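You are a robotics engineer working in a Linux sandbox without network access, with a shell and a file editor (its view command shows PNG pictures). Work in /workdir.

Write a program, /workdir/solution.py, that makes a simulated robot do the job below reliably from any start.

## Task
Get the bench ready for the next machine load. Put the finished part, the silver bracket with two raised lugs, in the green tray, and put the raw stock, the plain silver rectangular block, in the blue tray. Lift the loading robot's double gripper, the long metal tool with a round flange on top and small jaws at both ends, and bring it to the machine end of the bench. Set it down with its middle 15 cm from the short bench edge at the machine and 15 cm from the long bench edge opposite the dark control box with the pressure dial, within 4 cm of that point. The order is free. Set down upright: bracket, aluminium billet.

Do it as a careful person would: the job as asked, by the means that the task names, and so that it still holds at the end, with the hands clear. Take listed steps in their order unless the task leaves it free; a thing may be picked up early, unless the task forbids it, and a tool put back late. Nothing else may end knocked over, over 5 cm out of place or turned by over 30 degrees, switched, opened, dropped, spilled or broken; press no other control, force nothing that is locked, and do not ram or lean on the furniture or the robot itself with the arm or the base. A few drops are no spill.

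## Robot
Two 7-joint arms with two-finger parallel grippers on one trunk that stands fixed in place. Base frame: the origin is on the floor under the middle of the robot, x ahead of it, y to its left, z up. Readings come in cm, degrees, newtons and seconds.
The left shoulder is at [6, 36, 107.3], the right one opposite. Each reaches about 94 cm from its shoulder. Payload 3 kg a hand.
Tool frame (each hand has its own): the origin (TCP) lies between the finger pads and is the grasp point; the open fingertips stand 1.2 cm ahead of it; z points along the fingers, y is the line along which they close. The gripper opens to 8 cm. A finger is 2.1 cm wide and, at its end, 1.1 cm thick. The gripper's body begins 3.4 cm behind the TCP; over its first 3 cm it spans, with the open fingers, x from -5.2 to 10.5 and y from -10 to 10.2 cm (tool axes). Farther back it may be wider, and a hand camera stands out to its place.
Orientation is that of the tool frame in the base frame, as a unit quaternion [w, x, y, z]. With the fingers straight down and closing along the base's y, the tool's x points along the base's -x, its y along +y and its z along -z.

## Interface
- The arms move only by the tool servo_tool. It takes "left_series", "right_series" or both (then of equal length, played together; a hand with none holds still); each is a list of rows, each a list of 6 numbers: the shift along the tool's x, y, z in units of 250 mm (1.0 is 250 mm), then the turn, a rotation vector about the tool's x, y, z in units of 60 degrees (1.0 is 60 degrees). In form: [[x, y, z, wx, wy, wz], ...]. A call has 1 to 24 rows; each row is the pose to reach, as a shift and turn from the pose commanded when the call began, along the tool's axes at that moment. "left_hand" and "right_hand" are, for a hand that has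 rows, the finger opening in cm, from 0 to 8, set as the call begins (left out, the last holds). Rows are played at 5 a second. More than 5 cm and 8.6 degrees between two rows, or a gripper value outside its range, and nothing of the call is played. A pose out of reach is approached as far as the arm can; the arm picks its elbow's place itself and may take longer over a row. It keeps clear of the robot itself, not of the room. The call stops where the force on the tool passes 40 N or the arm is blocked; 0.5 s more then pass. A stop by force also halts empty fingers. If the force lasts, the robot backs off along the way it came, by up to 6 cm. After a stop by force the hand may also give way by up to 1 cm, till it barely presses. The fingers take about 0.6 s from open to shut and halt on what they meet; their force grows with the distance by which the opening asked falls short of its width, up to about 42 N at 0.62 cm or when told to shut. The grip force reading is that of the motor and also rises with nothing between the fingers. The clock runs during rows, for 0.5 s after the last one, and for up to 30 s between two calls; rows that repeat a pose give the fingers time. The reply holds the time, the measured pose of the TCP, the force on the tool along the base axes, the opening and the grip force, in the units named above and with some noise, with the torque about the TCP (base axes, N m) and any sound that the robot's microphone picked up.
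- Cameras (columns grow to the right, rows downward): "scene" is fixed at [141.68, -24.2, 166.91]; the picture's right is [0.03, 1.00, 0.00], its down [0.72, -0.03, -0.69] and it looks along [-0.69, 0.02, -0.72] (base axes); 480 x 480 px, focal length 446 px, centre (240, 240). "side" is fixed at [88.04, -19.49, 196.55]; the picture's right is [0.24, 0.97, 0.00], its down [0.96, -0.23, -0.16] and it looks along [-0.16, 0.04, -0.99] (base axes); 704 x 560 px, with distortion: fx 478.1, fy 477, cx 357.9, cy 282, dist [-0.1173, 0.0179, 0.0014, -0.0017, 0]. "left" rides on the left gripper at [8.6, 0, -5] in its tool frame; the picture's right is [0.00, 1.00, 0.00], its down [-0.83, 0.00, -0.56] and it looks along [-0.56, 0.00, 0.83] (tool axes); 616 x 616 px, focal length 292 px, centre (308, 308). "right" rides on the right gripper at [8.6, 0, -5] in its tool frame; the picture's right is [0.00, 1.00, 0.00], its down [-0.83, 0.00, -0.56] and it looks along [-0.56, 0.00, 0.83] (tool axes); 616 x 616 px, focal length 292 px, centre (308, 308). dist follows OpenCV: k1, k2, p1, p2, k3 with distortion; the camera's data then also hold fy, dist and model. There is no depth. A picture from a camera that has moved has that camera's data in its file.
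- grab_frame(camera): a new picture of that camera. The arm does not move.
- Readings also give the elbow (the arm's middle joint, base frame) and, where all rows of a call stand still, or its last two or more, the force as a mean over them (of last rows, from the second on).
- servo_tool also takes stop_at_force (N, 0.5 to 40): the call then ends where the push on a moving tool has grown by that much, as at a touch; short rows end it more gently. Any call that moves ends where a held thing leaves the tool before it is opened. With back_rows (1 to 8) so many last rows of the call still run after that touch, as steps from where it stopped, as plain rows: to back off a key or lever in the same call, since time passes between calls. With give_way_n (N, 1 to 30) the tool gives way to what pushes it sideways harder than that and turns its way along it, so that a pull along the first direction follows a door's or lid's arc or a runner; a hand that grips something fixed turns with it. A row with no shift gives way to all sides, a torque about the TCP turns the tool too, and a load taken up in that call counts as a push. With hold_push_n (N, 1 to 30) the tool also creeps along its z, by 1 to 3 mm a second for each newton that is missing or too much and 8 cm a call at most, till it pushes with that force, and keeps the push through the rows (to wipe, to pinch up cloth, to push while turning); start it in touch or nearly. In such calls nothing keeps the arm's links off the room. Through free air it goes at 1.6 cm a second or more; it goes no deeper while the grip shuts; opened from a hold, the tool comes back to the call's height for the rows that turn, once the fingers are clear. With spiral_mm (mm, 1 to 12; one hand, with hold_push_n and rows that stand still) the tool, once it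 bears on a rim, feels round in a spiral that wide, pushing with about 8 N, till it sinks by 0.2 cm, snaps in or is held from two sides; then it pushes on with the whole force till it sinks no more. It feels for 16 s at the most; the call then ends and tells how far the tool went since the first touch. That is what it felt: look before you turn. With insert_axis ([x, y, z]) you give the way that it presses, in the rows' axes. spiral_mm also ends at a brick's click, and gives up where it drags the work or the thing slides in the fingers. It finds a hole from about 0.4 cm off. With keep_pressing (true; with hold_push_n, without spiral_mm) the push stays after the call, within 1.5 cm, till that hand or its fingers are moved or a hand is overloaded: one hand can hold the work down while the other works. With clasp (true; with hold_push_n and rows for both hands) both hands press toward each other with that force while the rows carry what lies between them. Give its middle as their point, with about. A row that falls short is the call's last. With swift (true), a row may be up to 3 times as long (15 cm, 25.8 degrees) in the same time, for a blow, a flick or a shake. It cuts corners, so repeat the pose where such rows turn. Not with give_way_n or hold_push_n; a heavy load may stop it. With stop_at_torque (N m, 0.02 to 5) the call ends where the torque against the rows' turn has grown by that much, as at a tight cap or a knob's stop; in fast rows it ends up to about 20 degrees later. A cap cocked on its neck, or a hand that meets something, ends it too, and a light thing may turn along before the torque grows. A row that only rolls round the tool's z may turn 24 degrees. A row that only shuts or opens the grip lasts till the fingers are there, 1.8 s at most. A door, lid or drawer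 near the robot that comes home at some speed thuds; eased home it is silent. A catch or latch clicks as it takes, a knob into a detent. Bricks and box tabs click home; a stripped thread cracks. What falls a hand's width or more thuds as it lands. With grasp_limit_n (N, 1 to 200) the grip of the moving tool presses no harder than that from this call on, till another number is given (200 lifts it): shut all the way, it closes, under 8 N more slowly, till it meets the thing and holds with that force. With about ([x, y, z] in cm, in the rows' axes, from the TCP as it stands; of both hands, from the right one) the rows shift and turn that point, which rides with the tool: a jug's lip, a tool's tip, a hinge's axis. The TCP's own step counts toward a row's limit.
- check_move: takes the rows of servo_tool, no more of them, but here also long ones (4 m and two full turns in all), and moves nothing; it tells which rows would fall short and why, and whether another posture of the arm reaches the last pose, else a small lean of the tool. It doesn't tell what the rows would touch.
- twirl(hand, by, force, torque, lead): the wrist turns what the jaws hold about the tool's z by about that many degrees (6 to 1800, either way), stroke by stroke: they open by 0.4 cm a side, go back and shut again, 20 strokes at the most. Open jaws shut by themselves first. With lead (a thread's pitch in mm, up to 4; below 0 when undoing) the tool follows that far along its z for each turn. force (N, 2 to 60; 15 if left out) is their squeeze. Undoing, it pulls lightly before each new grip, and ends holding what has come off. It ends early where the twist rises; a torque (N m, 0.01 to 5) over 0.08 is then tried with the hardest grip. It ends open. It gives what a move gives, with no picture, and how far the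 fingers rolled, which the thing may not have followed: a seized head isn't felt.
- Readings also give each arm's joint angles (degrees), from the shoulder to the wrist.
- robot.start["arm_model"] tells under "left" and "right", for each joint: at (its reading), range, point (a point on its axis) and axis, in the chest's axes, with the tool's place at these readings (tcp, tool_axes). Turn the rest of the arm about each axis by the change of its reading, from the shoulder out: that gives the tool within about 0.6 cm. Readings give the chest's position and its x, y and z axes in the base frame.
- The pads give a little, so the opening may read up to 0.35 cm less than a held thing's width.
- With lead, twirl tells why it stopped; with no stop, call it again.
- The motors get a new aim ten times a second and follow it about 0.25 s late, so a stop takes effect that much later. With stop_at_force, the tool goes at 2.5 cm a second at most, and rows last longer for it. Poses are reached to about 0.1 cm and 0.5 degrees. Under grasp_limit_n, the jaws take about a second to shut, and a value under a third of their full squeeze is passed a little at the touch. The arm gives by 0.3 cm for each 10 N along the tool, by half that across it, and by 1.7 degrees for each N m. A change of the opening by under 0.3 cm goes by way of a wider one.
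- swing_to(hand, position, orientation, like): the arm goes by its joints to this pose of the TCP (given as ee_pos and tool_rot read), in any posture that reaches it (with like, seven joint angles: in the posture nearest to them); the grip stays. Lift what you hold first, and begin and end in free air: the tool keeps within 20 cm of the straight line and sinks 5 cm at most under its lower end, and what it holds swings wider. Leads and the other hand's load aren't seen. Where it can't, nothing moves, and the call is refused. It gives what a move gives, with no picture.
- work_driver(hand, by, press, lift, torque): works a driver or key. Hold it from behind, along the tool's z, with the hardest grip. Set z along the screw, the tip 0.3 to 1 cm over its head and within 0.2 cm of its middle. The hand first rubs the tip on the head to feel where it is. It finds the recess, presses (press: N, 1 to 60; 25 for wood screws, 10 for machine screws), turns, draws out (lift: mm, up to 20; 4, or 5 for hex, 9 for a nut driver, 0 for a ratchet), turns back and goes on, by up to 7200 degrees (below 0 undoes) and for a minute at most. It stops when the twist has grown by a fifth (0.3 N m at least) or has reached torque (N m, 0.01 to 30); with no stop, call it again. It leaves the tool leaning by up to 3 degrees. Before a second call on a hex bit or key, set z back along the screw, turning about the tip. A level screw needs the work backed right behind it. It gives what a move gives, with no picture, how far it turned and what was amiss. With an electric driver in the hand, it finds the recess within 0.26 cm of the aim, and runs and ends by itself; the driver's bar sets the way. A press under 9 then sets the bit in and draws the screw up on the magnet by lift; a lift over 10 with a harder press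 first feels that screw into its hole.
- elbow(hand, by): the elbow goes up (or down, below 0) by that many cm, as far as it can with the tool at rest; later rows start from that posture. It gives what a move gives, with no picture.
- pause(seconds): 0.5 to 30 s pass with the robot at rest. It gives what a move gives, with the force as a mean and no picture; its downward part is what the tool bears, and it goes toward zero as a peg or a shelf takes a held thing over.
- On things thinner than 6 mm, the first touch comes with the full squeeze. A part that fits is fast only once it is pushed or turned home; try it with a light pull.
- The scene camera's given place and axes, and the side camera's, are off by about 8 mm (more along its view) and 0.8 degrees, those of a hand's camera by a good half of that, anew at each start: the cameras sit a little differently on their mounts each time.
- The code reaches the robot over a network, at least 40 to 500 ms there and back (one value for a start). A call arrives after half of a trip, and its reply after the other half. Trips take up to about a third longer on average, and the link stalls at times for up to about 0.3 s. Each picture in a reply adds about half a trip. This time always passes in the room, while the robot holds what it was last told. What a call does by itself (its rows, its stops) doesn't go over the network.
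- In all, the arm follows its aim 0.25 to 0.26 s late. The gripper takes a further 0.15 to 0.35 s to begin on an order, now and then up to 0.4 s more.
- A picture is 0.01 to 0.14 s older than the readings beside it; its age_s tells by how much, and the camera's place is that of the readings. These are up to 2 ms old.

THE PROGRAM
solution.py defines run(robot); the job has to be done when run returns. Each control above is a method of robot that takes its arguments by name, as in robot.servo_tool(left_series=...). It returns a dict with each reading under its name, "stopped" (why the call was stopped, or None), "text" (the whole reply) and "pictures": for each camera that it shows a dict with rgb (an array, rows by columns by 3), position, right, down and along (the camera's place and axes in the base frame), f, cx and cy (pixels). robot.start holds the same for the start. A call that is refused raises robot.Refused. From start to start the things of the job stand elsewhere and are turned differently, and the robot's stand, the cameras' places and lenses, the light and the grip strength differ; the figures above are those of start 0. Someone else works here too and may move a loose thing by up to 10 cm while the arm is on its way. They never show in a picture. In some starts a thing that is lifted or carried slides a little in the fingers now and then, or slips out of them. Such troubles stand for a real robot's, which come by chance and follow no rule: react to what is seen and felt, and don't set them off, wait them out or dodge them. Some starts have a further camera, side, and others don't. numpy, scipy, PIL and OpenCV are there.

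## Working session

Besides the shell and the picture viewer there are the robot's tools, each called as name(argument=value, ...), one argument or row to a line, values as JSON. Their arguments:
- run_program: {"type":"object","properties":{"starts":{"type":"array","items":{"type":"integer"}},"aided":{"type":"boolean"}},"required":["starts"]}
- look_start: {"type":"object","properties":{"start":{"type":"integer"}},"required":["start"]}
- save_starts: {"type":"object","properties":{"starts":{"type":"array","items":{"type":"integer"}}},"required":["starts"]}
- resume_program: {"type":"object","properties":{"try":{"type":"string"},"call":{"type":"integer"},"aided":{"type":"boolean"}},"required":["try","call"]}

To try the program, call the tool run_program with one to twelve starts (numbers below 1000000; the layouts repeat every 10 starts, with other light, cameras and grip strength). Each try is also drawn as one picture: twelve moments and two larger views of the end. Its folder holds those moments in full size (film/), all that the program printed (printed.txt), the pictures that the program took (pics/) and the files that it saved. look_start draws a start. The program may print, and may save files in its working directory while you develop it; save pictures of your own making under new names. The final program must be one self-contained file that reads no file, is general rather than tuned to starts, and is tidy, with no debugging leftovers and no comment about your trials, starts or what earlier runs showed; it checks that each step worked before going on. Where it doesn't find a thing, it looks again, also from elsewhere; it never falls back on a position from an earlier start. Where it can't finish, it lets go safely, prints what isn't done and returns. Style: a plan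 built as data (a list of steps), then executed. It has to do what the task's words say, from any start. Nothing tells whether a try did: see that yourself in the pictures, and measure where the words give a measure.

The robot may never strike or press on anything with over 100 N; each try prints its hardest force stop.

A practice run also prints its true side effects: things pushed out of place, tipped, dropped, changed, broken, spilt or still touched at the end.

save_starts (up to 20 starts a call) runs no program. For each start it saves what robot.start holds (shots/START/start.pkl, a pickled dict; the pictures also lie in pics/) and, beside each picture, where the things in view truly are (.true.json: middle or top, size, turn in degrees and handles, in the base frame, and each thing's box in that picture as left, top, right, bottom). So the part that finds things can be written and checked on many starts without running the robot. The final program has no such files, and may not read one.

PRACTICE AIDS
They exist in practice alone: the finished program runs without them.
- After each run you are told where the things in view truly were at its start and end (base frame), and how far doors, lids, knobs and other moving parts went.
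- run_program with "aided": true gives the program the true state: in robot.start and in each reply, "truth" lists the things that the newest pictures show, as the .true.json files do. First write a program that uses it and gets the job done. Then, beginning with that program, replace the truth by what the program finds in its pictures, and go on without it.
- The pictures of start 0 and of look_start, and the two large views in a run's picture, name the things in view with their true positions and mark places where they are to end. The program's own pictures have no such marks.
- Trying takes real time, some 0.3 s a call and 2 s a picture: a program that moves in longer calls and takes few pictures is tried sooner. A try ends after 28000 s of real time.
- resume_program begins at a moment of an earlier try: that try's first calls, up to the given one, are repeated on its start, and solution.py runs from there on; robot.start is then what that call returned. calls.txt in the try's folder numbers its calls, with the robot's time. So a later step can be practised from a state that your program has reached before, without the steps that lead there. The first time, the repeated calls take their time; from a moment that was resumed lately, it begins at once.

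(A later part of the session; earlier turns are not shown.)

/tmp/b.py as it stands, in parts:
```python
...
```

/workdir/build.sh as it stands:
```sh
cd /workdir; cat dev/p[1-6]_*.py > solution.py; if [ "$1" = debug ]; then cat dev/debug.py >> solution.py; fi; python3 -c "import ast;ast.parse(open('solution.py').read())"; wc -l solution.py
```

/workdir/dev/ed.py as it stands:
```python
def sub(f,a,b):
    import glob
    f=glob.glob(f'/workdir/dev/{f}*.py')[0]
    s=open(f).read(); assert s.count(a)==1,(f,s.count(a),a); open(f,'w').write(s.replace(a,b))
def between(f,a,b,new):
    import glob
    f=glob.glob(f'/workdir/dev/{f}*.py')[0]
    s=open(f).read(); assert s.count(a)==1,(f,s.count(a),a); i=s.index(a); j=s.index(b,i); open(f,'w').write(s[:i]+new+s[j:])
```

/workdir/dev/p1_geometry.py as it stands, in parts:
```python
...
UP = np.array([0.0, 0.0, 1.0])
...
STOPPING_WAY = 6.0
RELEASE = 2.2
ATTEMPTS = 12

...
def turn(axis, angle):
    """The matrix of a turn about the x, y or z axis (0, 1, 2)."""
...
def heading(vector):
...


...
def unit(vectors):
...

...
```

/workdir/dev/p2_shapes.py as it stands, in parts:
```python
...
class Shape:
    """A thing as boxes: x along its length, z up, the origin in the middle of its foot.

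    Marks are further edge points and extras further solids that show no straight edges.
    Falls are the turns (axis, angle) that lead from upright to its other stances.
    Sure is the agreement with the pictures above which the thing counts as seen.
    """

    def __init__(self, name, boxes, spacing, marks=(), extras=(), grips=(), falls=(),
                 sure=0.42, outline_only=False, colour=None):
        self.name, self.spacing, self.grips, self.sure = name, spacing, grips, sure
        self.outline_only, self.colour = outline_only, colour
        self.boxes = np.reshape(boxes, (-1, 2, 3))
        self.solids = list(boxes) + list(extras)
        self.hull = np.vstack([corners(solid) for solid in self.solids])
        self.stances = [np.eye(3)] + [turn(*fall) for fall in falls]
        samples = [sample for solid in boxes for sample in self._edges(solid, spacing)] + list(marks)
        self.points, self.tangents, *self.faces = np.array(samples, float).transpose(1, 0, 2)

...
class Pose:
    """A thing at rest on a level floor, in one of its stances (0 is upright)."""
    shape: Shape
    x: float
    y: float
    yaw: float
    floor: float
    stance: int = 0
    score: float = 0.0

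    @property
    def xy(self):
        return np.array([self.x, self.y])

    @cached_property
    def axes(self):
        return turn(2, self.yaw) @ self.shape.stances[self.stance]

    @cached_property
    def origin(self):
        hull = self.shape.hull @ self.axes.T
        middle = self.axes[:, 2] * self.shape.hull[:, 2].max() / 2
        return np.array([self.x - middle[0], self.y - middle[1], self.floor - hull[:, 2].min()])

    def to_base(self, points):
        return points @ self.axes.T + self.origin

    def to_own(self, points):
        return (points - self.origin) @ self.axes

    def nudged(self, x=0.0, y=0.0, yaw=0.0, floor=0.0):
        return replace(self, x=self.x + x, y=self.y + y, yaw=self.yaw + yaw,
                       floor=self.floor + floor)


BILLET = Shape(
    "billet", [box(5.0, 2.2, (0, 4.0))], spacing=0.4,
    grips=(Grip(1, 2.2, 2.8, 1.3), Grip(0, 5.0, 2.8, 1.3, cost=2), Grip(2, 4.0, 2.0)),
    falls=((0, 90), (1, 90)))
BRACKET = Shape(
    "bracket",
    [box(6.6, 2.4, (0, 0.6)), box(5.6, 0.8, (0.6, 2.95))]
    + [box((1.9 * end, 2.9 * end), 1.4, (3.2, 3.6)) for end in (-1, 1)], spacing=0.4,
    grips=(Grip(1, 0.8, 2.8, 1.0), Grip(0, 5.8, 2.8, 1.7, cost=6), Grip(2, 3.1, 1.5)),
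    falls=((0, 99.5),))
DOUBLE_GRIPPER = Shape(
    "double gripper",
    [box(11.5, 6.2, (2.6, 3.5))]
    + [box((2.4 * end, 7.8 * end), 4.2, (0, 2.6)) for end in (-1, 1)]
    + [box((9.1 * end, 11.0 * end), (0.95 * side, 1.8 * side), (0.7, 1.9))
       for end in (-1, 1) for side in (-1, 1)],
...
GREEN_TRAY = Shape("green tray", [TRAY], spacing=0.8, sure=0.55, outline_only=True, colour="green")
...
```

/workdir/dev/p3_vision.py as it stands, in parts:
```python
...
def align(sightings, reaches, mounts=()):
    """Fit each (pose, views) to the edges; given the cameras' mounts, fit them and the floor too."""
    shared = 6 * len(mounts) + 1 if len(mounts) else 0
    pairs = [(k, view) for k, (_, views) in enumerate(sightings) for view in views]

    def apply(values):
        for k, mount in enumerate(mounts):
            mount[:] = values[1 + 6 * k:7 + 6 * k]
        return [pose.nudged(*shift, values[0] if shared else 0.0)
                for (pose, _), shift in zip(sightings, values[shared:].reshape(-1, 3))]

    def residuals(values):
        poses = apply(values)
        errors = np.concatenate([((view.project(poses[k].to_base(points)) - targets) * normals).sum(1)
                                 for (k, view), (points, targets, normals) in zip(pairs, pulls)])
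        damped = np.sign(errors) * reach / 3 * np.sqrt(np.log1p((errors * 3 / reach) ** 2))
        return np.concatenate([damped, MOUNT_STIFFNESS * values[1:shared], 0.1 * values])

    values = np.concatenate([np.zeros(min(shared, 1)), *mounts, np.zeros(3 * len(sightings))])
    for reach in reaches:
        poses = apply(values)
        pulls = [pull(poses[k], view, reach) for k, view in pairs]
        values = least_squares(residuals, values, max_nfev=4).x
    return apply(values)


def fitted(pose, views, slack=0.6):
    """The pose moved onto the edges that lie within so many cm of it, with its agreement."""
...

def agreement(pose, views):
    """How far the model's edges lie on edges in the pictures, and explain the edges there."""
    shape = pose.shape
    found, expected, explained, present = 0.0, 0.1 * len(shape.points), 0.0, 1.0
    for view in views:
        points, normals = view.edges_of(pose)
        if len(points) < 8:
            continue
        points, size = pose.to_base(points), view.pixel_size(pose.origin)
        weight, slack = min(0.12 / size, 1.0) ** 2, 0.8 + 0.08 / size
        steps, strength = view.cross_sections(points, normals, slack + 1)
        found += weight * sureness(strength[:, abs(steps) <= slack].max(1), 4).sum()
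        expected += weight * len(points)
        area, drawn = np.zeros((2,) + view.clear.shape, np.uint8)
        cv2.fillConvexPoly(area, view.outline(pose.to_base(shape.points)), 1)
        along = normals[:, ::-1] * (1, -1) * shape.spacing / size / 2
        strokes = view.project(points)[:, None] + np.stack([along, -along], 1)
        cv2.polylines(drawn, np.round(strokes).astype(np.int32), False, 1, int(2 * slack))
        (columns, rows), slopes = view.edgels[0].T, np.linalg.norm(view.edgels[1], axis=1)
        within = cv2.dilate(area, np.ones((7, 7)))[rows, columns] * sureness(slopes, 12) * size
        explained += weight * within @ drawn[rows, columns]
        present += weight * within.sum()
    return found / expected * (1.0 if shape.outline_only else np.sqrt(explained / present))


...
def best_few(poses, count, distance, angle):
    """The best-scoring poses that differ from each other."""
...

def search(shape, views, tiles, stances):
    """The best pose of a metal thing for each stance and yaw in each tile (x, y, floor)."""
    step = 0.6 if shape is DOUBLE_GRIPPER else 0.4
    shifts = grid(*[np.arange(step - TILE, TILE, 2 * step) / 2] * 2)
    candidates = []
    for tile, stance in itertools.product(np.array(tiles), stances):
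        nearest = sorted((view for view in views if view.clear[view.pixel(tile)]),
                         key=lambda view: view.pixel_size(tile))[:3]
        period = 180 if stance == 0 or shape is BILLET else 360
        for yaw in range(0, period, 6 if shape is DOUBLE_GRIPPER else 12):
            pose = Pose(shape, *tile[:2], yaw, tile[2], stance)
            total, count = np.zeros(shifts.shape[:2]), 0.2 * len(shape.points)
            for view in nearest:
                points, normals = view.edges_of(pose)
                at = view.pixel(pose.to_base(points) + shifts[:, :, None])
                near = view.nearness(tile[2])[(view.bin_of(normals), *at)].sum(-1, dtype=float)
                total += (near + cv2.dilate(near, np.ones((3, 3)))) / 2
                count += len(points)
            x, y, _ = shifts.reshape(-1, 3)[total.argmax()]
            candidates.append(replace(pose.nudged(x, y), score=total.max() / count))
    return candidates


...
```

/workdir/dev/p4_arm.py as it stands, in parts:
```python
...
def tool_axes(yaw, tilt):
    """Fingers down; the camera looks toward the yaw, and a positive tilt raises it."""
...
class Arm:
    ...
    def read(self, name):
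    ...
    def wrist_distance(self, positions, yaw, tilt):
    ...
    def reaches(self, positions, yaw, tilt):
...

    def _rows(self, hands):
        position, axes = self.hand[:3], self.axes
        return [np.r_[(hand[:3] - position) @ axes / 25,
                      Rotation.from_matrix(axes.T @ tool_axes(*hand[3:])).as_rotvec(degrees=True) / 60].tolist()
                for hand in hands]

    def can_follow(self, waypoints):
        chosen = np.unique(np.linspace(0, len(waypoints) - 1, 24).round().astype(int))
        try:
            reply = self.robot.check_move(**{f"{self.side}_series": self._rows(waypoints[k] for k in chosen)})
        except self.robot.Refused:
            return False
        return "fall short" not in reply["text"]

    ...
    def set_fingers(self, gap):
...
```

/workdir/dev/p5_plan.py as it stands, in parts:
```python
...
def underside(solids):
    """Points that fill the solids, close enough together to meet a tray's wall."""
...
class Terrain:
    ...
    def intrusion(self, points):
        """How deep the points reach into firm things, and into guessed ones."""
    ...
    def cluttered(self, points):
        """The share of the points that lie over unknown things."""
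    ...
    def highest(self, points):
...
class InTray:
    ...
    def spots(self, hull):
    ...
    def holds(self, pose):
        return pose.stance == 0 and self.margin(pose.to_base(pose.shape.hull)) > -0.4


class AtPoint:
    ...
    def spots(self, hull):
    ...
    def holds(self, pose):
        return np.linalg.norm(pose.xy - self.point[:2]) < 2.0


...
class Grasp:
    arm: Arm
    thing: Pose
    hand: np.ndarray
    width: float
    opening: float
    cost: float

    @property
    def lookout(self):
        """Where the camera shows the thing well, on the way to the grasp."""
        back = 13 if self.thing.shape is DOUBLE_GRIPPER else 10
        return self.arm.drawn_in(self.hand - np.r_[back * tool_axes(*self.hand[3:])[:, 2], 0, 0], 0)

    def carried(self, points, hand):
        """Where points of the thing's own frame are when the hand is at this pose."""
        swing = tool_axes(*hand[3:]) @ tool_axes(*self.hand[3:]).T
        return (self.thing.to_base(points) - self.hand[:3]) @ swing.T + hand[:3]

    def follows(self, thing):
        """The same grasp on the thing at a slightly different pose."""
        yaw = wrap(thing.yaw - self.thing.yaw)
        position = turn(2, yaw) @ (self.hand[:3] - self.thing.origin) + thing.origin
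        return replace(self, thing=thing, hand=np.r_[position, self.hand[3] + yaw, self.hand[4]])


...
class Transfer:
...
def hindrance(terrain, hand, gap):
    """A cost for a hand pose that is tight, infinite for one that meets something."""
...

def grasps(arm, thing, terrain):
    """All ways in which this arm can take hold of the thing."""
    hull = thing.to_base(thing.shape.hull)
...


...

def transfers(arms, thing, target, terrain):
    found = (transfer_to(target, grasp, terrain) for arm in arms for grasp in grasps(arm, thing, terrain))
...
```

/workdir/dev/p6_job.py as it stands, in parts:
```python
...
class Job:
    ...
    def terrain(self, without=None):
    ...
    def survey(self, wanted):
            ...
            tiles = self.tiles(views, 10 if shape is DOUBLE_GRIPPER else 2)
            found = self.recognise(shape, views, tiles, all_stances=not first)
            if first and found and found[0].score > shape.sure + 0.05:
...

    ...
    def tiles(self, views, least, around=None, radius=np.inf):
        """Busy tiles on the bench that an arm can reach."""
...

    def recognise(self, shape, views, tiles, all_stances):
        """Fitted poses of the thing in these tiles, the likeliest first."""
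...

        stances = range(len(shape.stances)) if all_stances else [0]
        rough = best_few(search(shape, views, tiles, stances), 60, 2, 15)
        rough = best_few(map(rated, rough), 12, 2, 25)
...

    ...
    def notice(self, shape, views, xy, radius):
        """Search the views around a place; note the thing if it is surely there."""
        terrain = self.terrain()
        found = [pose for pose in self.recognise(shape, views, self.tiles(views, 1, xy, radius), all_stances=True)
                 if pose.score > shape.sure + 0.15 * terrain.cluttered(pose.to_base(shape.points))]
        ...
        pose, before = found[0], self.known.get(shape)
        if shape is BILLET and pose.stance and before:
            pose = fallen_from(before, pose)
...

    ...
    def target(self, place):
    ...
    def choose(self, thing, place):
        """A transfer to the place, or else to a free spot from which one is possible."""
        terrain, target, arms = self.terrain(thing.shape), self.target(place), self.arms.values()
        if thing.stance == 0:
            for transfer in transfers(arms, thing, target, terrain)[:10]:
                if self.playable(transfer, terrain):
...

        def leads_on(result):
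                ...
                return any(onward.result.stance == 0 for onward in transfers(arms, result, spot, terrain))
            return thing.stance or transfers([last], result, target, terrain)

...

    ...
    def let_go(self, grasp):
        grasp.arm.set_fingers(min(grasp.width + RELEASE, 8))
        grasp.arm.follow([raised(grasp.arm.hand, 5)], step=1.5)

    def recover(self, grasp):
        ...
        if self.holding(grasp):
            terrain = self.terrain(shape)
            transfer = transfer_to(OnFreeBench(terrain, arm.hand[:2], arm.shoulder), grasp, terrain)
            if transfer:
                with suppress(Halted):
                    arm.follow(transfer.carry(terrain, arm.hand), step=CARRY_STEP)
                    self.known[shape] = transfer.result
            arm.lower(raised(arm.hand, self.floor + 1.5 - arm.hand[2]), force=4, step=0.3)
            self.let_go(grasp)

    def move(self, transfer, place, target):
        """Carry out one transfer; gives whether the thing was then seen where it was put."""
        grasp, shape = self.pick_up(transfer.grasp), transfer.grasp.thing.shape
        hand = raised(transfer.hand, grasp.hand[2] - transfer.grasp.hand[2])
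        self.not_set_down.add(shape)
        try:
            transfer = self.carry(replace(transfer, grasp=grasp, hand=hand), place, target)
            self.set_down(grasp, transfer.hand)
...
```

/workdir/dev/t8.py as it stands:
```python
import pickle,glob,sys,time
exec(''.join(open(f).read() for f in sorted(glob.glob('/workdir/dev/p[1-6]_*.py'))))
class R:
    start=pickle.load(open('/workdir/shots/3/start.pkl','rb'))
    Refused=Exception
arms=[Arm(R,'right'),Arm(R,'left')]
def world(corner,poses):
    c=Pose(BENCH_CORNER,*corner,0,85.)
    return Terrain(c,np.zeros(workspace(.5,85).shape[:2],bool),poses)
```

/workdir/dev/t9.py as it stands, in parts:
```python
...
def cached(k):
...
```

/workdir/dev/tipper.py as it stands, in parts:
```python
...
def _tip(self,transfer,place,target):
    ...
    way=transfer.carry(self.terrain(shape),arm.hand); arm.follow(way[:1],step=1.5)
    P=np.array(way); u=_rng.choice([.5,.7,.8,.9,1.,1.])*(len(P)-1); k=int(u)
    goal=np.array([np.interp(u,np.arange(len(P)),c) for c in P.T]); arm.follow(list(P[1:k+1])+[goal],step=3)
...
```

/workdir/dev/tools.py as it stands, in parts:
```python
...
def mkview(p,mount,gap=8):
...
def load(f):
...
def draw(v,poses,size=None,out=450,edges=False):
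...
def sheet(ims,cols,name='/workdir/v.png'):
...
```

```bash
cd /workdir; export OMP_NUM_THREADS=1 OPENBLAS_NUM_THREADS=1; mkdir -p dev/bak1; cp dev/p*.py dev/bak1/; python3 - <<'E'
import sys; sys.path.insert(0,'dev')
from ed import *
# poses that lean
sub('p2','''    """A thing at rest on a level floor, in one of its stances (0 is upright)."""''',
'''    """A thing at rest on a level floor in one of its stances (0 is standing); it may be leaning."""''')
sub('p2','''    score: float = 0.0

    @property
    def xy(self):
        return np.array([self.x, self.y])
''','''    score: float = 0.0
    roll: float = 0.0
    pitch: float = 0.0

    @property
    def xy(self):
        return np.array([self.x, self.y])

    @property
    def leaning(self):
        return bool(self.roll or self.pitch)

    @property
    def upright(self):
        return not (self.stance or self.leaning)
''')
sub('p2','''        return turn(2, self.yaw) @ self.shape.stances[self.stance]''',
'''        return turn(2, self.yaw) @ turn(0, self.roll) @ turn(1, self.pitch) @ self.shape.stances[self.stance]''')
between('p2','    def nudged(','BILLET = Shape(','''    def nudged(self, x=0.0, y=0.0, yaw=0.0, roll=0.0, pitch=0.0, floor=0.0):
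        return replace(self, x=self.x + x, y=self.y + y, yaw=self.yaw + yaw, roll=self.roll + roll,
                       pitch=self.pitch + pitch, floor=self.floor + floor)


''')
sub('p3','''    pairs = [(k, view)''','''    freedom = 5 if all(pose.leaning for pose, _ in sightings) else 3
    pairs = [(k, view)''')
sub('p3','''pose.nudged(*shift, values[0] if shared else 0.0)''','''pose.nudged(*shift, floor=values[0] if shared else 0.0)''')
sub('p3','values[shared:].reshape(-1, 3))]','values[shared:].reshape(-1, freedom))]')
sub('p3','np.zeros(3 * len(sightings))','np.zeros(freedom * len(sightings))')
sub('p3','''def agreement(pose, views):''','''def fitted_leaning(pose, views):
    """The best fit of a thing that is about at this pose, but rests on something aslant."""
    starts = [pose.nudged(**{way: angle}) for way in ("roll", "pitch") for angle in (-35, -15, 15, 35)]
    best = max((fitted(start, views, slack=1.0) for start in starts), key=lambda pose: pose.score)
    return fitted(best, views)


def agreement(pose, views):''')
# rows beyond half a turn
between('p4','    def _rows(self, hands):','    def can_follow','''    def _rows(self, hands):
        """Hand poses as rows for the servo; their turns go on smoothly beyond half a turn."""
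        position, axes = self.hand[:3], self.axes
        rows, turned = [], np.zeros(3)
        for hand in hands:
            short = Rotation.from_matrix(axes.T @ tool_axes(*hand[3:])).as_rotvec(degrees=True)
            turned = short if np.linalg.norm(short - turned) < 180 else short - 360 * unit(short)
            rows.append(np.r_[(hand[:3] - position) @ axes / 25, turned / 60].tolist())
        return rows

''')
sub('p5','return pose.stance == 0 and self.margin','return pose.upright and self.margin')
sub('p5','return np.linalg.norm(pose.xy - self.point[:2]) < 2.0','return pose.upright and np.linalg.norm(pose.xy - self.point[:2]) < 2.0')
between('p5','def grasps(arm, thing, terrain):','def transfers(arms','''def cheapest(options, surcharge):
    """The option that costs least with its surcharge added, or None if that is infinite for all."""
    best = None
    for option in sorted(options, key=lambda option: option.cost)[:40]:
        least = best.cost if best else np.inf
        if option.cost < least and (cost := option.cost + surcharge(option)) < least:
            best = replace(option, cost=cost)
    return best


def grasps(arm, thing, terrain):
    """All ways in which this arm can take hold of the thing."""
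    hull = thing.to_base(thing.shape.hull)
    tilts = (0,) if thing.shape is DOUBLE_GRIPPER else (-25, -12, 0, 12, 22, 30, 36, 42)
    for grip, half_turns, tilt in itertools.product(thing.shape.grips, range(-2, 2), tilts):
        closing = thing.axes[:, grip.axis]
        if abs(closing[2]) > 0.45:
            continue
        yaw = heading(closing) + 90 + 180 * half_turns
        axes = tool_axes(yaw, tilt)
        aim = thing.to_base(grip.height * UP)
        tips = thing.floor + grip.tips if thing.upright else max(aim[2] - 1.0, thing.floor + 0.35)
        position = aim + 0.2 * axes[:, 2]
        position[2] = tips - 1.2 * axes[2, 2] + 1.05 * abs(axes[2, 0])
        position -= axes[:, 2] * max(((position - hull) @ axes[:, 2]).max() - 3.0, 0)
        cost = (grip.cost + 20 * abs(closing[2]) + 0.005 * abs(yaw - arm.hand[3])
                + 0.3 * max(arm.wrist_distance(position, yaw, tilt) - 66, 0))
        options = [Grasp(arm, thing, hand, grip.width, opening, cost + extra)
                   for hand, opening, extra in variants(np.r_[position, yaw, tilt], grip.width, hull)
                   if arm.reaches(hand[:3], *hand[3:])]
        if best := cheapest(options, lambda grasp: hindrance(terrain, grasp.hand, grasp.opening)):
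            yield best


def variants(hand, width, hull):
    """The grasp itself, and at a cost with a narrower opening, off centre, higher up or askew."""
    ahead = turn(2, hand[3])[:, 0]
    extent = (hull - hand[:3]) @ ahead
    openings = ((min(width + 3, 8), 0), (np.clip(width + 1.6, 2.8, 8), 2))
    asides = [0] + [aside for aside in (-1.4, 1.4) if extent.min() + 0.7 < aside < extent.max() - 0.7]
    rises = [0] + [rise for rise in (0.9,) if hand[2] + rise < hull[:, 2].max() + 0.3]
    for (opening, cost), aside, rise, skew in itertools.product(openings, asides, rises, (0, -15, 15)):
        yield (hand + np.r_[aside * ahead + rise * UP, skew, 0], opening,
               cost + 6 * abs(aside) + 9 * rise + abs(skew))


def transfer_to(target, grasp, terrain):
    """The best way to set the grasped thing down at the target, or None.

    A thing that has fallen is stood up, or else laid with its top toward the arm, ready for that.
    """
    arm, thing = grasp.arm, grasp.thing
    shape, options = thing.shape, []
    tilts = {grasp.hand[4]} | (set() if thing.upright else set(range(-36, 55, 6)))
    for turned, tilt in itertools.product(range(-210, 211, 15), tilts):
        hand = np.array([0, 0, 0, grasp.hand[3] + turned, tilt])
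        origin, ahead, above = grasp.carried(np.array([(0, 0, 0), (1, 0, 0), UP]), hand)
        lean = np.degrees(np.arccos(min((above - origin)[2], 1)))
        stands = lean < (32 if shape is BRACKET else 21)
        if not stands and tilt != grasp.hand[4]:
            continue
        stance, yaw = (0, heading(ahead - origin)) if stands else (thing.stance, thing.yaw + turned)
        hull = grasp.carried(shape.hull, hand)
        foot = np.r_[(hull.min(0) + hull.max(0))[:2] / 2, hull[:, 2].min()]
        points, costs = target.spots(hull - foot)
        costs = (costs + grasp.cost + 0.06 * abs(grasp.hand[4]) + 0.012 * abs(turned)
                 + np.maximum(arm.wrist_distance(points - foot, *hand[3:]) - 69, 0)
                 + (0.4 * lean if stands else 35 + 5 * unit(points - arm.shoulder) @ (above - origin)))
        within = np.flatnonzero(arm.reaches(points - foot, *hand[3:]))
        for k in within[np.argsort(costs[within])[:6]]:
            result = Pose(shape, *points[k, :2], yaw, points[k, 2], stance)
            options.append(Transfer(grasp, np.r_[points[k] - foot, hand[3:]], result, costs[k]))

    def tightness(transfer):
        firm, guessed = terrain.intrusion(grasp.carried(underside(shape.solids), transfer.hand))
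        return guessed + hindrance(terrain, transfer.hand, grasp.release) if firm < 0.1 else np.inf

    return cheapest(options, tightness)


''')
sub('p5','''    @property
    def lookout(self):''','''    @property
    def release(self):
        """The opening that lets go of the thing."""
        return min(self.width + 2.2, 8)

    @property
    def lookout(self):''')
sub('p1','RELEASE = 2.2\n','')
sub('p6','grasp.arm.set_fingers(min(grasp.width + RELEASE, 8))','grasp.arm.set_fingers(grasp.release)')
sub('p6','''        if thing.stance == 0:
            for transfer''','''        if thing.upright:
            for transfer''')
sub('p6','return thing.stance or transfers([last]','return not thing.upright or transfers([last]')
between('p6','''        terrain = self.terrain()
        found = [pose for pose in self.recognise''','''        if shape is BILLET and pose.stance and before''','''        terrain = self.terrain(shape)

        def certain(pose):
            return pose.score > shape.sure + 0.1 * pose.leaning + 0.15 * terrain.cluttered(pose.to_base(shape.points))

        def propped(pose):
            return terrain.highest(pose.to_base(shape.points)) > pose.floor + 1.5

        found = self.recognise(shape, views, self.tiles(views, 1, xy, radius), all_stances=True)
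        if not any(map(certain, found)):
            found = [fitted_leaning(pose, views) for pose in [*filter(propped, found)][:3]]
            found = sorted(filter(propped, found), key=lambda pose: -pose.score)
        pose, before = next(filter(certain, found), None), self.known.get(shape)
        if not pose:
            return None
''')
E
cat > /tmp/e.py <<'E'
__name__='x'
exec(open('/workdir/dev/t9.py').read())
import re
for s,n in ((33,66),(33,70),(35,97),(35,101),(35,127),(35,133),(35,137),(33,101),(33,106)):
    L=[l for l in pickle.load(open(f'/workdir/runs/014_start{s}/log.pkl','rb')) if l[0]<=n][-2:]
    V=[mkview(r['pictures'][c],r['mount']) for k,c,r in L]; t=L[-1][2]['all']['clamped bracket']
    j=cached(s%10); del j.known[BILLET]; t0=time.time()
    _f=fitted_leaning; out=[]
    def fitted_leaning(p,v): q=_f(p,v); out.append((q.xy.round().tolist(),round(float(p.score),2),round(float(q.score),2))); return q
    p=j.notice(BRACKET,V,np.array(t['centre'][:2]),60); fitted_leaning=_f
    print(s,n,t['centre'],t['tilt'],p and (p.xy.round(1),round(p.yaw),p.stance,round(p.roll),round(p.pitch),round(p.score,2)),out,f'{time.time()-t0:.0f}s')
    if p:
        tr,tg=j.choose(p,GREEN_TRAY); print('    ',tr and (tr.grasp.width,tr.grasp.opening,tr.grasp.hand.round(1),tr.hand.round(1),round(tr.cost),tr.result.stance))
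E
timeout 570 python3 /tmp/e.py
```

```text
33 66 [84.4, -13.3, 88.3] 21 (array([ 84.5, -13.2]), 165, 0, 4, -19, np.float64(0.69)) [([85.0, -13.0], 0.41, 0.69), ([84.0, -13.0], 0.32, 0.32), ([91.0, 17.0], 0.31, 0.28)] 11s
     (0.8, 3.8, array([ 84.9, -13.3,  89.8, -15.4, -12. ]), array([ 66. ,  -2.8,  88.5, -15.4, -30. ]), 7, 0)
33 70 [84.4, -13.3, 88.3] 21 (array([ 84.5, -13.3]), 165, 0, 6, -19, np.float64(0.54)) [([84.0, -13.0], 0.33, 0.34), ([85.0, -13.0], 0.32, 0.54), ([84.0, -9.0], 0.28, 0.36)] 16s
     (0.8, 3.8, array([ 84.9, -13.3,  89.8, -15.1, -12. ]), array([ 66. ,  -2.8,  88.5, -15.1, -30. ]), 8, 0)
35 97 [79.6, -11.1, 87.2] 38 None [([80.0, -11.0], 0.4, 0.48), ([87.0, 5.0], 0.33, 0.36), ([80.0, -2.0], 0.3, 0.34)] 8s
35 101 [79.6, -11.1, 87.2] 38 None [([80.0, -11.0], 0.4, 0.48), ([92.0, -16.0], 0.33, 0.37), ([87.0, 11.0], 0.26, 0.29)] 15s
35 127 [79.6, -11.1, 87.2] 38 None [([96.0, -16.0], 0.29, 0.31), ([97.0, -48.0], 0.25, 0.15), ([102.0, -10.0], 0.22, 0.26)] 13s
35 133 [79.6, -11.1, 87.2] 38 None [([85.0, -39.0], 0.38, 0.38), ([83.0, -40.0], 0.37, 0.38), ([80.0, -31.0], 0.34, 0.33)] 12s
35 137 [79.6, -11.1, 87.2] 38 None [([82.0, -40.0], 0.35, 0.43), ([78.0, -29.0], 0.27, 0.32), ([77.0, -22.0], 0.24, 0.28)] 11s
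33 101 [84.4, -13.3, 88.3] 21 None [([94.0, -17.0], 0.26, 0.32), ([92.0, 9.0], 0.31, 0.31), ([94.0, -24.0], 0.25, 0.35)] 12s
33 106 [84.4, -13.3, 88.3] 21 None [([80.0, 23.0], 0.33, 0.35), ([94.0, 9.0], 0.27, 0.24), ([101.0, 20.0], 0.3, 0.3)] 8s
```

```bash
cd /workdir; export OMP_NUM_THREADS=1 OPENBLAS_NUM_THREADS=1; cat > /tmp/e2.py <<'E'
__name__='x'
exec(open('/workdir/dev/t9.py').read())
ims=[]
for s,n in ((35,97),(35,101)):
    L=[l for l in pickle.load(open(f'/workdir/runs/014_start{s}/log.pkl','rb')) if l[0]<=n][-2:]
    V=[mkview(r['pictures'][c],r['mount']) for k,c,r in L]
    for p0 in (Pose(BRACKET,80.4,-11.1,181,85.,1),Pose(BRACKET,79.6,-11.1,181,85.,0)):
        q=fitted_leaning(p0,V); print(q.xy.round(1),round(q.yaw),q.stance,round(q.roll),round(q.pitch),round(q.score,2))
        if n==97: ims+=[draw(v,[q],out=300) for v in V]
sheet(ims,4)
E
python3 /tmp/e2.py
```

```text
[ 80.6 -10.9] 182 1 1 -27 0.48
[ 79.7 -11.3] 181 0 -35 1 0.58
[ 80.5 -10.8] 181 1 5 -23 0.48
[ 79.7 -11.2] 185 0 -35 4 0.48
```

View /workdir/v.png

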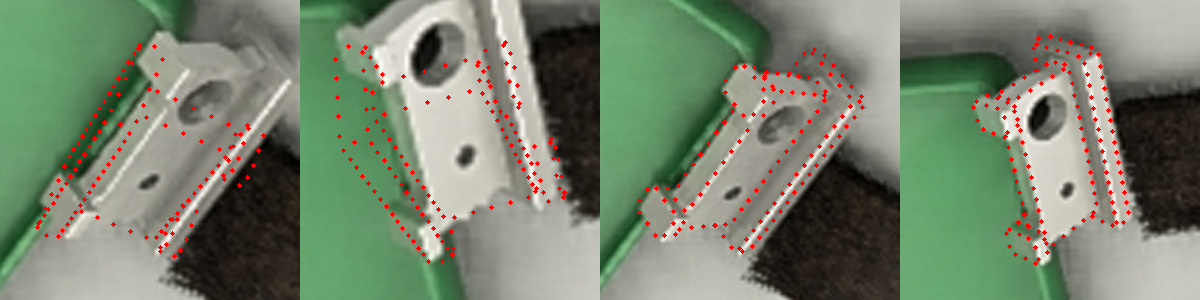

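```bash
cd /workdir; export OMP_NUM_THREADS=1 OPENBLAS_NUM_THREADS=1; python3 - <<'E'
import sys; sys.path.insert(0,'dev')
from ed import *
between('p3','def fitted_leaning(','def agreement(','')
sub('p3','''def search(shape, views, tiles, stances):
    """The best pose of a metal thing for each stance and yaw in each tile (x, y, floor)."""''',
'''def search(shape, views, tiles, attitudes):
    """The best pose of a metal thing for each attitude and yaw in each tile (x, y, floor)."""''')
sub('p3','for tile, stance in itertools.product(np.array(tiles), stances):','for tile, (stance, roll, pitch) in itertools.product(np.array(tiles), attitudes):')
sub('p3','pose = Pose(shape, *tile[:2], yaw, tile[2], stance)','pose = Pose(shape, *tile[:2], yaw, tile[2], stance, roll, pitch)')
sub('p2','''    score: float = 0.0
    roll: float = 0.0
    pitch: float = 0.0
''','''    roll: float = 0.0
    pitch: float = 0.0
    score: float = 0.0
''')
sub('p2','''    Sure is the agreement''','''    Rests and leans are its attitudes (stance, roll, pitch) on a flat floor and against a rim.
    Sure is the agreement''')
sub('p2','''        samples = [sample''','''        self.rests = [(stance, 0, 0) for stance in range(len(self.stances))]
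        self.leans = [(stance, *slant) for stance, _, _ in self.rests for angle in (-40, -20, 20, 40)
                      for slant in ((angle, 0), (0, angle))]
        samples = [sample''')
sub('p6','found = self.recognise(shape, views, tiles, all_stances=not first)','found = self.recognise(shape, views, tiles, shape.rests[:1] if first else shape.rests)')
sub('p6','def recognise(self, shape, views, tiles, all_stances):','def recognise(self, shape, views, tiles, attitudes):')
sub('p6','''        stances = range(len(shape.stances)) if all_stances else [0]
        rough = best_few(search(shape, views, tiles, stances), 60, 2, 15)''','''        rough = best_few(search(shape, views, tiles, attitudes), 60, 2, 15)''')
between('p6','''        found = self.recognise(shape, views, self.tiles(views, 1, xy, radius), all_stances=True)''','''        pose, before = next(''','''        found = self.recognise(shape, views, self.tiles(views, 1, xy, radius), shape.rests)
        if not any(map(certain, found)):
            tiles = [(*pose.xy, pose.floor) for pose in found if propped(pose)]
            found = filter(propped, self.recognise(shape, views, tiles[:3], shape.leans))
''')
E
grep -n "Pose(" dev/p[3-6]*.py | cut -c1-150; sed -i 's/^    _f=fitted_leaning; out=\[\]/    out=[]/; /def fitted_leaning/d; s/; fitted_leaning=_f//' /tmp/e.py; sed -i 's/^import re/import re\n_r=Job.recognise\ndef rr(*a):\n    f=_r(*a); out.append([(q.xy.round().tolist(),round(float(q.score),2)) for q in f[:2]]); return f\nJob.recognise=rr/' /tmp/e.py; timeout 570 python3 /tmp/e.py
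```

```text
dev/p3_vision.py:255:        candidates.append((score[at] * depth[at], Pose(shape, *points[at][:2], yaw, floor, score=score[at])))
dev/p3_vision.py:283:    return Pose(BENCH_CORNER, *corner[:2], yaw, floor, score=score) if score > 0.1 else None
dev/p3_vision.py:296:            pose = Pose(shape, *tile[:2], yaw, tile[2], stance, roll, pitch)
dev/p5_plan.py:249:            result = Pose(shape, *points[k, :2], yaw, points[k, 2], stance)
33 66 [84.4, -13.3, 88.3] 21 (array([ 84.5, -13.2]), 165, 0, 4, -19, np.float64(0.69)) [[([84.0, -13.0], 0.41), ([84.0, -13.0], 0.32)], [([85.0, -13.0], 0.69), ([84.0, -13.0], 0.33)]] 16s
     (0.8, 3.8, array([ 84.9, -13.3,  89.8, -15.4, -12. ]), array([ 66. ,  -2.8,  88.5, -15.4, -30. ]), 7, 0)
33 70 [84.4, -13.3, 88.3] 21 (array([ 84.5, -13.3]), 165, 0, 5, -19, np.float64(0.54)) [[([84.0, -13.0], 0.33), ([85.0, -13.0], 0.32)], [([85.0, -13.0], 0.54), ([84.0, -13.0], 0.32)]] 21s
     (0.8, 3.8, array([ 84.9, -13.3,  89.8, -15.1, -12. ]), array([ 66. ,  -2.8,  88.5, -15.1, -30. ]), 8, 0)
35 97 [79.6, -11.1, 87.2] 38 None [[([80.0, -11.0], 0.4), ([87.0, 5.0], 0.33)], [([80.0, -11.0], 0.52), ([80.0, -11.0], 0.4)]] 13s
35 101 [79.6, -11.1, 87.2] 38 None [[([80.0, -11.0], 0.4), ([93.0, -16.0], 0.33)], [([80.0, -11.0], 0.48), ([92.0, -16.0], 0.36)]] 19s
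35 127 [79.6, -11.1, 87.2] 38 None [[([94.0, -16.0], 0.29), ([99.0, -50.0], 0.25)], [([100.0, -9.0], 0.43), ([91.0, -15.0], 0.32)]] 17s
35 133 [79.6, -11.1, 87.2] 38 None [[([85.0, -39.0], 0.38), ([83.0, -40.0], 0.37)], [([80.0, -42.0], 0.41), ([81.0, -40.0], 0.4)]] 16s
35 137 [79.6, -11.1, 87.2] 38 None [[([82.0, -40.0], 0.35), ([86.0, -44.0], 0.28)], [([82.0, -40.0], 0.41), ([79.0, -29.0], 0.37)]] 14s
33 101 [84.4, -13.3, 88.3] 21 None [[([95.0, -16.0], 0.26), ([92.0, 9.0], 0.31)], [([94.0, -17.0], 0.43), ([94.0, -18.0], 0.34)]] 16s
33 106 [84.4, -13.3, 88.3] 21 None [[([81.0, 23.0], 0.33), ([94.0, 9.0], 0.27)], [([95.0, 11.0], 0.37), ([94.0, 10.0], 0.3)]] 11s
```

```bash
cd /workdir; export OMP_NUM_THREADS=1 OPENBLAS_NUM_THREADS=1; sed -i 's/0.1 \* pose.leaning/0.05 * pose.leaning/' dev/p6_job.py; time python3 /tmp/b.py; timeout 300 python3 dev/t10.py 2 14
```

```text
billet 0 0.9333333333333333 [0.1, 0.8, 1.0, 1.6]
billet 1 0.84 [0.1, 0.3, 0.3, 0.5, 0.6, 0.8, 1.0, 1.3]
billet 2 0.9333333333333333 [0.0, 1.5, 1.8, 2.2]
bracket 0 0.8866666666666667 [0.0, 0.2, 0.4, 0.5, 0.7, 1.5]
bracket 1 0.8666666666666667 [0.0, 0.2, 0.3, 0.5, 1.2, 1.4, 1.9]
8 billet st2 (64,-15) 216: r>(60,-18)st0c7 r>(95,-50)st0c10 4s
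7 bracket st1 (56,-1) 202: r>(60,-6)st0c35 r>(85,-17)st0c1 5s
1 billet st1 (66,-22) 228: r>(63,-21)st0c10 r>(82,-51)st0c1 3s
9 bracket st1 (70,22) 245: l>(60,6)st0c20 r>(83,-13)st0c2 4s
4 bracket st1 (72,-16) 301: r>(66,-9)st1c39 l>(66,-9)st0c18 r>(84,-29)st0c1 11s
4 billet st1 (71,-29) 7: r>(63,-27)st1c36 r>(63,-27)st0c10 r>(84,-54)st0c1 6s
8 bracket st1 (77,-2) 107: r>(63,-3)st1c45 l>(63,-3)st0c18 r>(81,-21)st0c0 11s
4 bracket st1 (67,-5) 132: l>(66,-6)st1c39 r>(66,-6)st0c18 r>(83,-27)st0c1 13s
7 bracket st1 (55,-4) 327: l>(60,-6)st0c18 r>(84,-17)st0c1 6s
4 bracket st1 (59,7) 241: r>(60,3)st0c18 r>(83,-27)st0c1 6s
9 bracket st1 (87,-8) 352: r>(63,-3)st0c40 r>(84,-12)st0c1 2s
8 bracket st1 (64,24) 139: l>(60,6)st0c22 r>(81,-21)st0c0 5s
5 billet st1 (86,-43) 285: r>(66,-45)st0c14 r>(86,-45)st0c1 2s
4 bracket st1 (67,2) 251: r>(63,0)st0c18 r>(83,-27)st0c1 5s
real	0m49.713s
user	0m49.606s
sys	0m0.092s
```

```bash
cd /workdir; sed -i 's/_rng.choice(\[.5,.7,.8,.9,1.,1.\])/_rng.choice([.6,.7,.75,.8,.85,.9])/' dev/tipper.py; sh build.sh debug; cat dev/tipper.py >> solution.py
```

```text
1445 solution.py
```

run_program(
  starts=[33,35,41,30,39],
  aided=true,
)

```text
start 33: the program ran to its end; ended at 489 s after 191 calls; force stops 0; side effects: billet tipped; picture: runs/015_start33/film.png
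truly, at the start (base frame, cm): clamped bracket middle [57.8, 6.4, 86.8], turned 45.0 degrees; out tray top [90.0, -17.0, 85.4], turned 180.0 degrees; aluminium billet middle [75.6, -3.7, 87.0], turned 164.0 degrees; tray top [92.7, -45.6, 85.4], turned 13.0 degrees; double gripper middle [72.3, -24.6, 87.3], turned -86.0 degrees; loading bench top top [89.0, -5.0, 85.0], turned -180.0 degrees; chip brush middle [85.5, 6.2, 85.8], turned -90.0 degrees; sponge middle [92.5, 13.0, 86.6]; second gripper left jaw middle [73.0, -34.2, 86.3], slid to 0.0 (shut 0.0, open 0.5); first gripper left jaw middle [71.5, -15.1, 86.3], slid to 0.0 (shut 0.0, open 0.5); first gripper right jaw middle [74.4, -14.8, 86.3], slid to 0.0 (shut 0.0, open 0.5); second gripper right jaw middle [75.9, -33.9, 86.3], slid to 0.0 (shut 0.0, open 0.5); cleaning cloth middle [90.3, 30.3, 85.1]
truly, at the end (base frame, cm): clamped bracket middle [89.2, -20.0, 87.2], turned 90.0 degrees; out tray top [90.0, -17.0, 85.4], turned 180.0 degrees; aluminium billet middle [90.4, -41.8, 87.4], turned 23.0 degrees; tray top [92.1, -44.4, 85.4], turned 13.0 degrees; double gripper middle [72.3, -24.6, 87.3], turned -86.0 degrees; loading bench top top [89.0, -5.0, 85.0], turned -180.0 degrees; second gripper left jaw middle [73.0, -34.2, 86.3], slid to 0.0 (shut 0.0, open 0.5)
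truly, parts that move: second gripper left jaw slides from 0 (shut) to 5 (open) mm: 0 at the start, 0 to 0 on the way, 0 at the end; first gripper left jaw slides from 0 (shut) to 5 (open) mm: 0 at the start, 0 to 0 on the way, 0 at the end; first gripper right jaw slides from 0 (shut) to 5 (open) mm: 0 at the start, 0 to 0 on the way, 0 at the end; second gripper right jaw slides from 0 (shut) to 5 (open) mm: 0 at the start, 0 to 0 on the way, 0 at the end; gauge lift lever turns from 0 (shut) to 55 (open) degrees: -0 at the start, -0 to -0 on the way, -0 at the end; gauge plunger slides from 0 (shut) to 25 (open) mm: -0 at the start, -0 to -0 on the way, -0 at the end; clamp lever turns from 0 (shut) to 60 (open) degrees: 60 at the start, 60 to 60 on the way, 60 at the end; level button slides from 0 (shut) to 4 (open) mm: -0 at the start, -0 to -0 on the way, -0 at the end
billet: tipped on purpose at 3.6/4; looking again | billet: stopped in row 9 (right hand): the held thing left the tool; t | billet: it is not where it was; looking again | billet: stopped in row 18 (right hand): the held thing left the tool;  | billet: stopped in row 8 (right hand): the held thing left the tool; t | bracket: stopped in row 7 (right hand): the held thing left the tool;

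start 35: the program ran to its end; ended at 1080 s after 351 calls; force stops 0; side effects: none; picture: runs/015_start35/film.png
truly, at the start (base frame, cm): clamped bracket middle [54.5, 17.0, 86.8], turned 139.0 degrees; out tray top [85.0, -22.0, 85.4], turned 180.0 degrees; aluminium billet middle [51.4, -12.8, 87.0], turned -50.0 degrees; tray top [88.8, -46.3, 85.4], turned -165.0 degrees; double gripper middle [60.8, -31.6, 87.3], turned -38.0 degrees; loading bench top top [84.0, -10.0, 85.0], turned -180.0 degrees; first gripper left jaw middle [53.3, -25.7, 86.3], slid to 0.0 (shut 0.0, open 0.5); first gripper right jaw middle [55.1, -23.4, 86.3], slid to 0.0 (shut 0.0, open 0.5); second gripper left jaw middle [68.3, -37.6, 86.3], slid to 0.0 (shut 0.0, open 0.5); second gripper right jaw middle [70.1, -35.3, 86.3], slid to 0.0 (shut 0.0, open 0.5); chip brush middle [80.5, 1.2, 85.8], turned -90.0 degrees
truly, at the end (base frame, cm): clamped bracket middle [85.1, -21.7, 87.2], turned 59.0 degrees; out tray top [85.2, -21.8, 85.4], turned -180.0 degrees; aluminium billet middle [72.9, -31.9, 87.0], turned -82.0 degrees; tray top [88.8, -46.3, 85.4], turned -165.0 degrees; double gripper middle [60.8, -31.6, 87.3], turned -38.0 degrees; loading bench top top [84.0, -10.0, 85.0], turned -180.0 degrees; first gripper left jaw middle [53.3, -25.7, 86.3], slid to 0.0 (shut 0.0, open 0.5); first gripper right jaw middle [55.1, -23.4, 86.3], slid to 0.0 (shut 0.0, open 0.5); second gripper left jaw middle [68.3, -37.6, 86.3], slid to 0.0 (shut 0.0, open 0.5); second gripper right jaw middle [70.1, -35.3, 86.3], slid to 0.0 (shut 0.0, open 0.5)
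truly, parts that move: first gripper left jaw slides from 0 (shut) to 5 (open) mm: 0 at the start, 0 to 0 on the way, 0 at the end; first gripper right jaw slides from 0 (shut) to 5 (open) mm: 0 at the start, 0 to 0 on the way, 0 at the end; second gripper left jaw slides from 0 (shut) to 5 (open) mm: 0 at the start, 0 to 0 on the way, 0 at the end; second gripper right jaw slides from 0 (shut) to 5 (open) mm: 0 at the start, 0 to 0 on the way, 0 at the end; gauge lift lever turns from 0 (shut) to 55 (open) degrees: -0 at the start, -0 to -0 on the way, -0 at the end; spray bottle trigger turns from 0 (shut) to 20 (open) degrees: -0 at the start, -0 to -0 on the way, -0 at the end; load tilt button slides from 0 (shut) to 4 (open) mm: -0 at the start, -0 to -0 on the way, -0 at the end; level button slides from 0 (shut) to 4 (open) mm: -0 at the start, -0 to -0 on the way, -0 at the end
billet: it is not where it was; looking again | billet: tipped on purpose at 1.8/3; looking again | billet: it is not where it was; looking again | NOT DONE: bring the billet to its place | bracket: a move was refused: row 1 steps farther than a row can; nothi | NOT DONE: see the billet at its place

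start 41: the program ran to its end; ended at 273 s after 111 calls; force stops 0; side effects: none; picture: runs/015_start41/film.png
truly, at the start (base frame, cm): clamped bracket middle [66.6, 18.1, 86.8], turned 84.0 degrees; out tray top [85.0, -12.0, 85.4], turned 180.0 degrees; aluminium billet middle [58.1, -2.7, 87.0], turned -46.0 degrees; tray top [84.7, -52.2, 85.4], turned 165.0 degrees; double gripper middle [64.3, -17.7, 87.3], turned -84.0 degrees; loading bench top top [84.0, 0.0, 85.0], turned -180.0 degrees; second gripper left jaw middle [65.3, -27.2, 86.3], slid to 0.0 (shut 0.0, open 0.5); first gripper left jaw middle [63.2, -8.1, 86.3], slid to 0.0 (shut 0.0, open 0.5); first gripper right jaw middle [66.1, -7.8, 86.3], slid to 0.0 (shut 0.0, open 0.5); second gripper right jaw middle [68.2, -26.9, 86.3], slid to 0.0 (shut 0.0, open 0.5); chip brush middle [80.5, 11.2, 85.8], turned -90.0 degrees; sponge middle [87.5, 18.0, 86.6]; blank parts tray middle [84.7, -52.2, 86.2], turned 165.0 degrees
truly, at the end (base frame, cm): clamped bracket middle [84.1, -11.9, 87.2], turned 86.0 degrees; out tray top [85.0, -12.0, 85.4], turned -180.0 degrees; aluminium billet middle [84.5, -52.2, 87.4], turned -51.0 degrees; tray top [84.6, -52.1, 85.4], turned 165.0 degrees; double gripper middle [64.3, -17.7, 87.3], turned -84.0 degrees; loading bench top top [84.0, 0.0, 85.0], turned -180.0 degrees; second gripper left jaw middle [65.3, -27.2, 86.3], slid to 0.0 (shut 0.0, open 0.5); second gripper right jaw middle [68.2, -26.9, 86.3], slid to 0.0 (shut 0.0, open 0.5)
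truly, parts that move: second gripper left jaw slides from 0 (shut) to 5 (open) mm: 0 at the start, 0 to 0 on the way, 0 at the end; first gripper left jaw slides from 0 (shut) to 5 (open) mm: 0 at the start, 0 to 0 on the way, 0 at the end; first gripper right jaw slides from 0 (shut) to 5 (open) mm: 0 at the start, 0 to 0 on the way, 0 at the end; second gripper right jaw slides from 0 (shut) to 5 (open) mm: 0 at the start, 0 to 0 on the way, 0 at the end; gauge lift lever turns from 0 (shut) to 55 (open) degrees: -0 at the start, -0 to -0 on the way, -0 at the end; clamp lever turns from 0 (shut) to 60 (open) degrees: 60 at the start, 60 to 60 on the way, 60 at the end; level button slides from 0 (shut) to 4 (open) mm: -0 at the start, -0 to -0 on the way, -0 at the end; load tilt button slides from 0 (shut) to 4 (open) mm: -0 at the start, -0 to -0 on the way, -0 at the end
billet: tipped on purpose at 4.2/5; looking again | bracket: tipped on purpose at 2.7/3; looking again

start 30: the program ran to its end; ended at 284 s after 107 calls; force stops 0; side effects: none; picture: runs/015_start30/film.png
truly, at the start (base frame, cm): clamped bracket middle [62.6, 8.9, 86.8], turned -99.0 degrees; out tray top [79.7, -15.4, 85.4], turned -87.0 degrees; aluminium billet middle [68.7, 15.9, 87.0], turned 56.0 degrees; tray top [91.4, -53.8, 85.4], turned -110.0 degrees; double gripper middle [59.0, -28.5, 87.3], turned -109.0 degrees; loading bench top top [84.0, -5.0, 85.0], turned -180.0 degrees; second gripper left jaw middle [55.9, -37.6, 86.3], slid to 0.0 (shut 0.0, open 0.5); second gripper right jaw middle [58.6, -38.5, 86.3], slid to 0.0 (shut 0.0, open 0.5); chip brush middle [80.5, 6.2, 85.8], turned -90.0 degrees; first gripper left jaw middle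 [62.2, -19.5, 86.3], slid to 0.0 (shut 0.0, open 0.5); first gripper right jaw middle [64.9, -20.4, 86.3], slid to 0.0 (shut 0.0, open 0.5); sponge middle [87.5, 13.0, 86.6]; finished parts tray middle [79.7, -15.4, 86.2], turned -87.0 degrees; cleaning cloth middle [85.3, 30.3, 85.1]
truly, at the end (base frame, cm): clamped bracket middle [79.5, -15.4, 87.2], turned -99.0 degrees; out tray top [79.7, -15.4, 85.4], turned -87.0 degrees; aluminium billet middle [88.4, -52.7, 87.4], turned 57.0 degrees; tray top [91.4, -53.8, 85.4], turned -110.0 degrees; double gripper middle [59.0, -28.5, 87.3], turned -109.0 degrees; loading bench top top [84.0, -5.0, 85.0], turned -180.0 degrees; second gripper left jaw middle [55.9, -37.6, 86.3], slid to 0.0 (shut 0.0, open 0.5); second gripper right jaw middle [58.6, -38.5, 86.3], slid to 0.0 (shut 0.0, open 0.5); first gripper left jaw middle [62.2, -19.5, 86.3], slid to 0.0 (shut 0.0, open 0.5); first gripper right jaw middle [64.9, -20.4, 86.3], slid to 0.0 (shut 0.0, open 0.5)
truly, parts that move: second gripper left jaw slides from 0 (shut) to 5 (open) mm: 0 at the start, 0 to 0 on the way, 0 at the end; second gripper right jaw slides from 0 (shut) to 5 (open) mm: 0 at the start, 0 to 0 on the way, 0 at the end; first gripper left jaw slides from 0 (shut) to 5 (open) mm: 0 at the start, 0 to 0 on the way, 0 at the end; first gripper right jaw slides from 0 (shut) to 5 (open) mm: 0 at the start, 0 to 0 on the way, 0 at the end; gauge lift lever turns from 0 (shut) to 55 (open) degrees: -0 at the start, -0 to -0 on the way, -0 at the end; gauge plunger slides from 0 (shut) to 25 (open) mm: -0 at the start, -0 to -0 on the way, -0 at the end; load tilt button slides from 0 (shut) to 4 (open) mm: -0 at the start, -0 to -0 on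 the way, -0 at the end; level button slides from 0 (shut) to 4 (open) mm: -0 at the start, -0 to -0 on the way, -0 at the end
billet: stopped in row 7 (right hand): the held thing left the tool; t | bracket: stopped in row 7 (right hand): the held thing left the tool;

start 39: the program ran to its end; ended at 350 s after 141 calls; force stops 0; side effects: none; picture: runs/015_start39/film.png
truly, at the start (base frame, cm): clamped bracket middle [63.1, 25.4, 86.8], turned -169.0 degrees; out tray top [85.0, -12.0, 85.4], turned 180.0 degrees; aluminium billet middle [70.9, -16.5, 87.0], turned 98.0 degrees; tray top [95.8, -51.2, 85.4], turned -56.0 degrees; double gripper middle [63.3, -30.3, 87.3], turned -133.0 degrees; loading bench top top [84.0, 0.0, 85.0], turned -180.0 degrees; second gripper left jaw middle [56.9, -37.4, 86.3], slid to 0.0 (shut 0.0, open 0.5); second gripper right jaw middle [59.0, -39.3, 86.3], slid to 0.0 (shut 0.0, open 0.5); chip brush middle [80.5, 11.2, 85.8], turned -90.0 degrees; first gripper left jaw middle [69.8, -23.3, 86.3], slid to 0.0 (shut 0.0, open 0.5); first gripper right jaw middle [71.9, -25.2, 86.3], slid to 0.0 (shut 0.0, open 0.5); finished parts tray middle [85.0, -12.0, 86.2], turned 180.0 degrees; sponge middle [87.5, 18.0, 86.6]
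truly, at the end (base frame, cm): clamped bracket middle [81.9, -13.0, 87.2], turned 174.0 degrees; out tray top [85.0, -12.0, 85.4], turned -180.0 degrees; aluminium billet middle [91.1, -51.1, 87.4], turned -180.0 degrees; tray top [95.9, -51.4, 85.4], turned -56.0 degrees; double gripper middle [63.3, -30.3, 87.3], turned -133.0 degrees; loading bench top top [84.0, 0.0, 85.0], turned -180.0 degrees; second gripper left jaw middle [56.9, -37.4, 86.3], slid to 0.0 (shut 0.0, open 0.5); second gripper right jaw middle [59.0, -39.3, 86.3], slid to 0.0 (shut 0.0, open 0.5)
truly, parts that move: second gripper left jaw slides from 0 (shut) to 5 (open) mm: 0 at the start, 0 to 0 on the way, 0 at the end; second gripper right jaw slides from 0 (shut) to 5 (open) mm: 0 at the start, 0 to 0 on the way, 0 at the end; first gripper left jaw slides from 0 (shut) to 5 (open) mm: 0 at the start, 0 to 0 on the way, 0 at the end; first gripper right jaw slides from 0 (shut) to 5 (open) mm: 0 at the start, 0 to 0 on the way, 0 at the end; gauge lift lever turns from 0 (shut) to 55 (open) degrees: -0 at the start, -0 to -0 on the way, -0 at the end; gauge plunger slides from 0 (shut) to 25 (open) mm: -0 at the start, -0 to -0 on the way, -0 at the end; air valve turns from 0 (shut) to 90 (open) degrees: 90 at the start, 90 to 90 on the way, 90 at the end; load tilt button slides from 0 (shut) to 4 (open) mm: -0 at the start, -0 to -0 on the way, -0 at the end
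billet: tipped on purpose at 2.4/3; looking again | bracket: tipped on purpose at 3.2/4; looking again | bracket: it is not where it was; looking again
```

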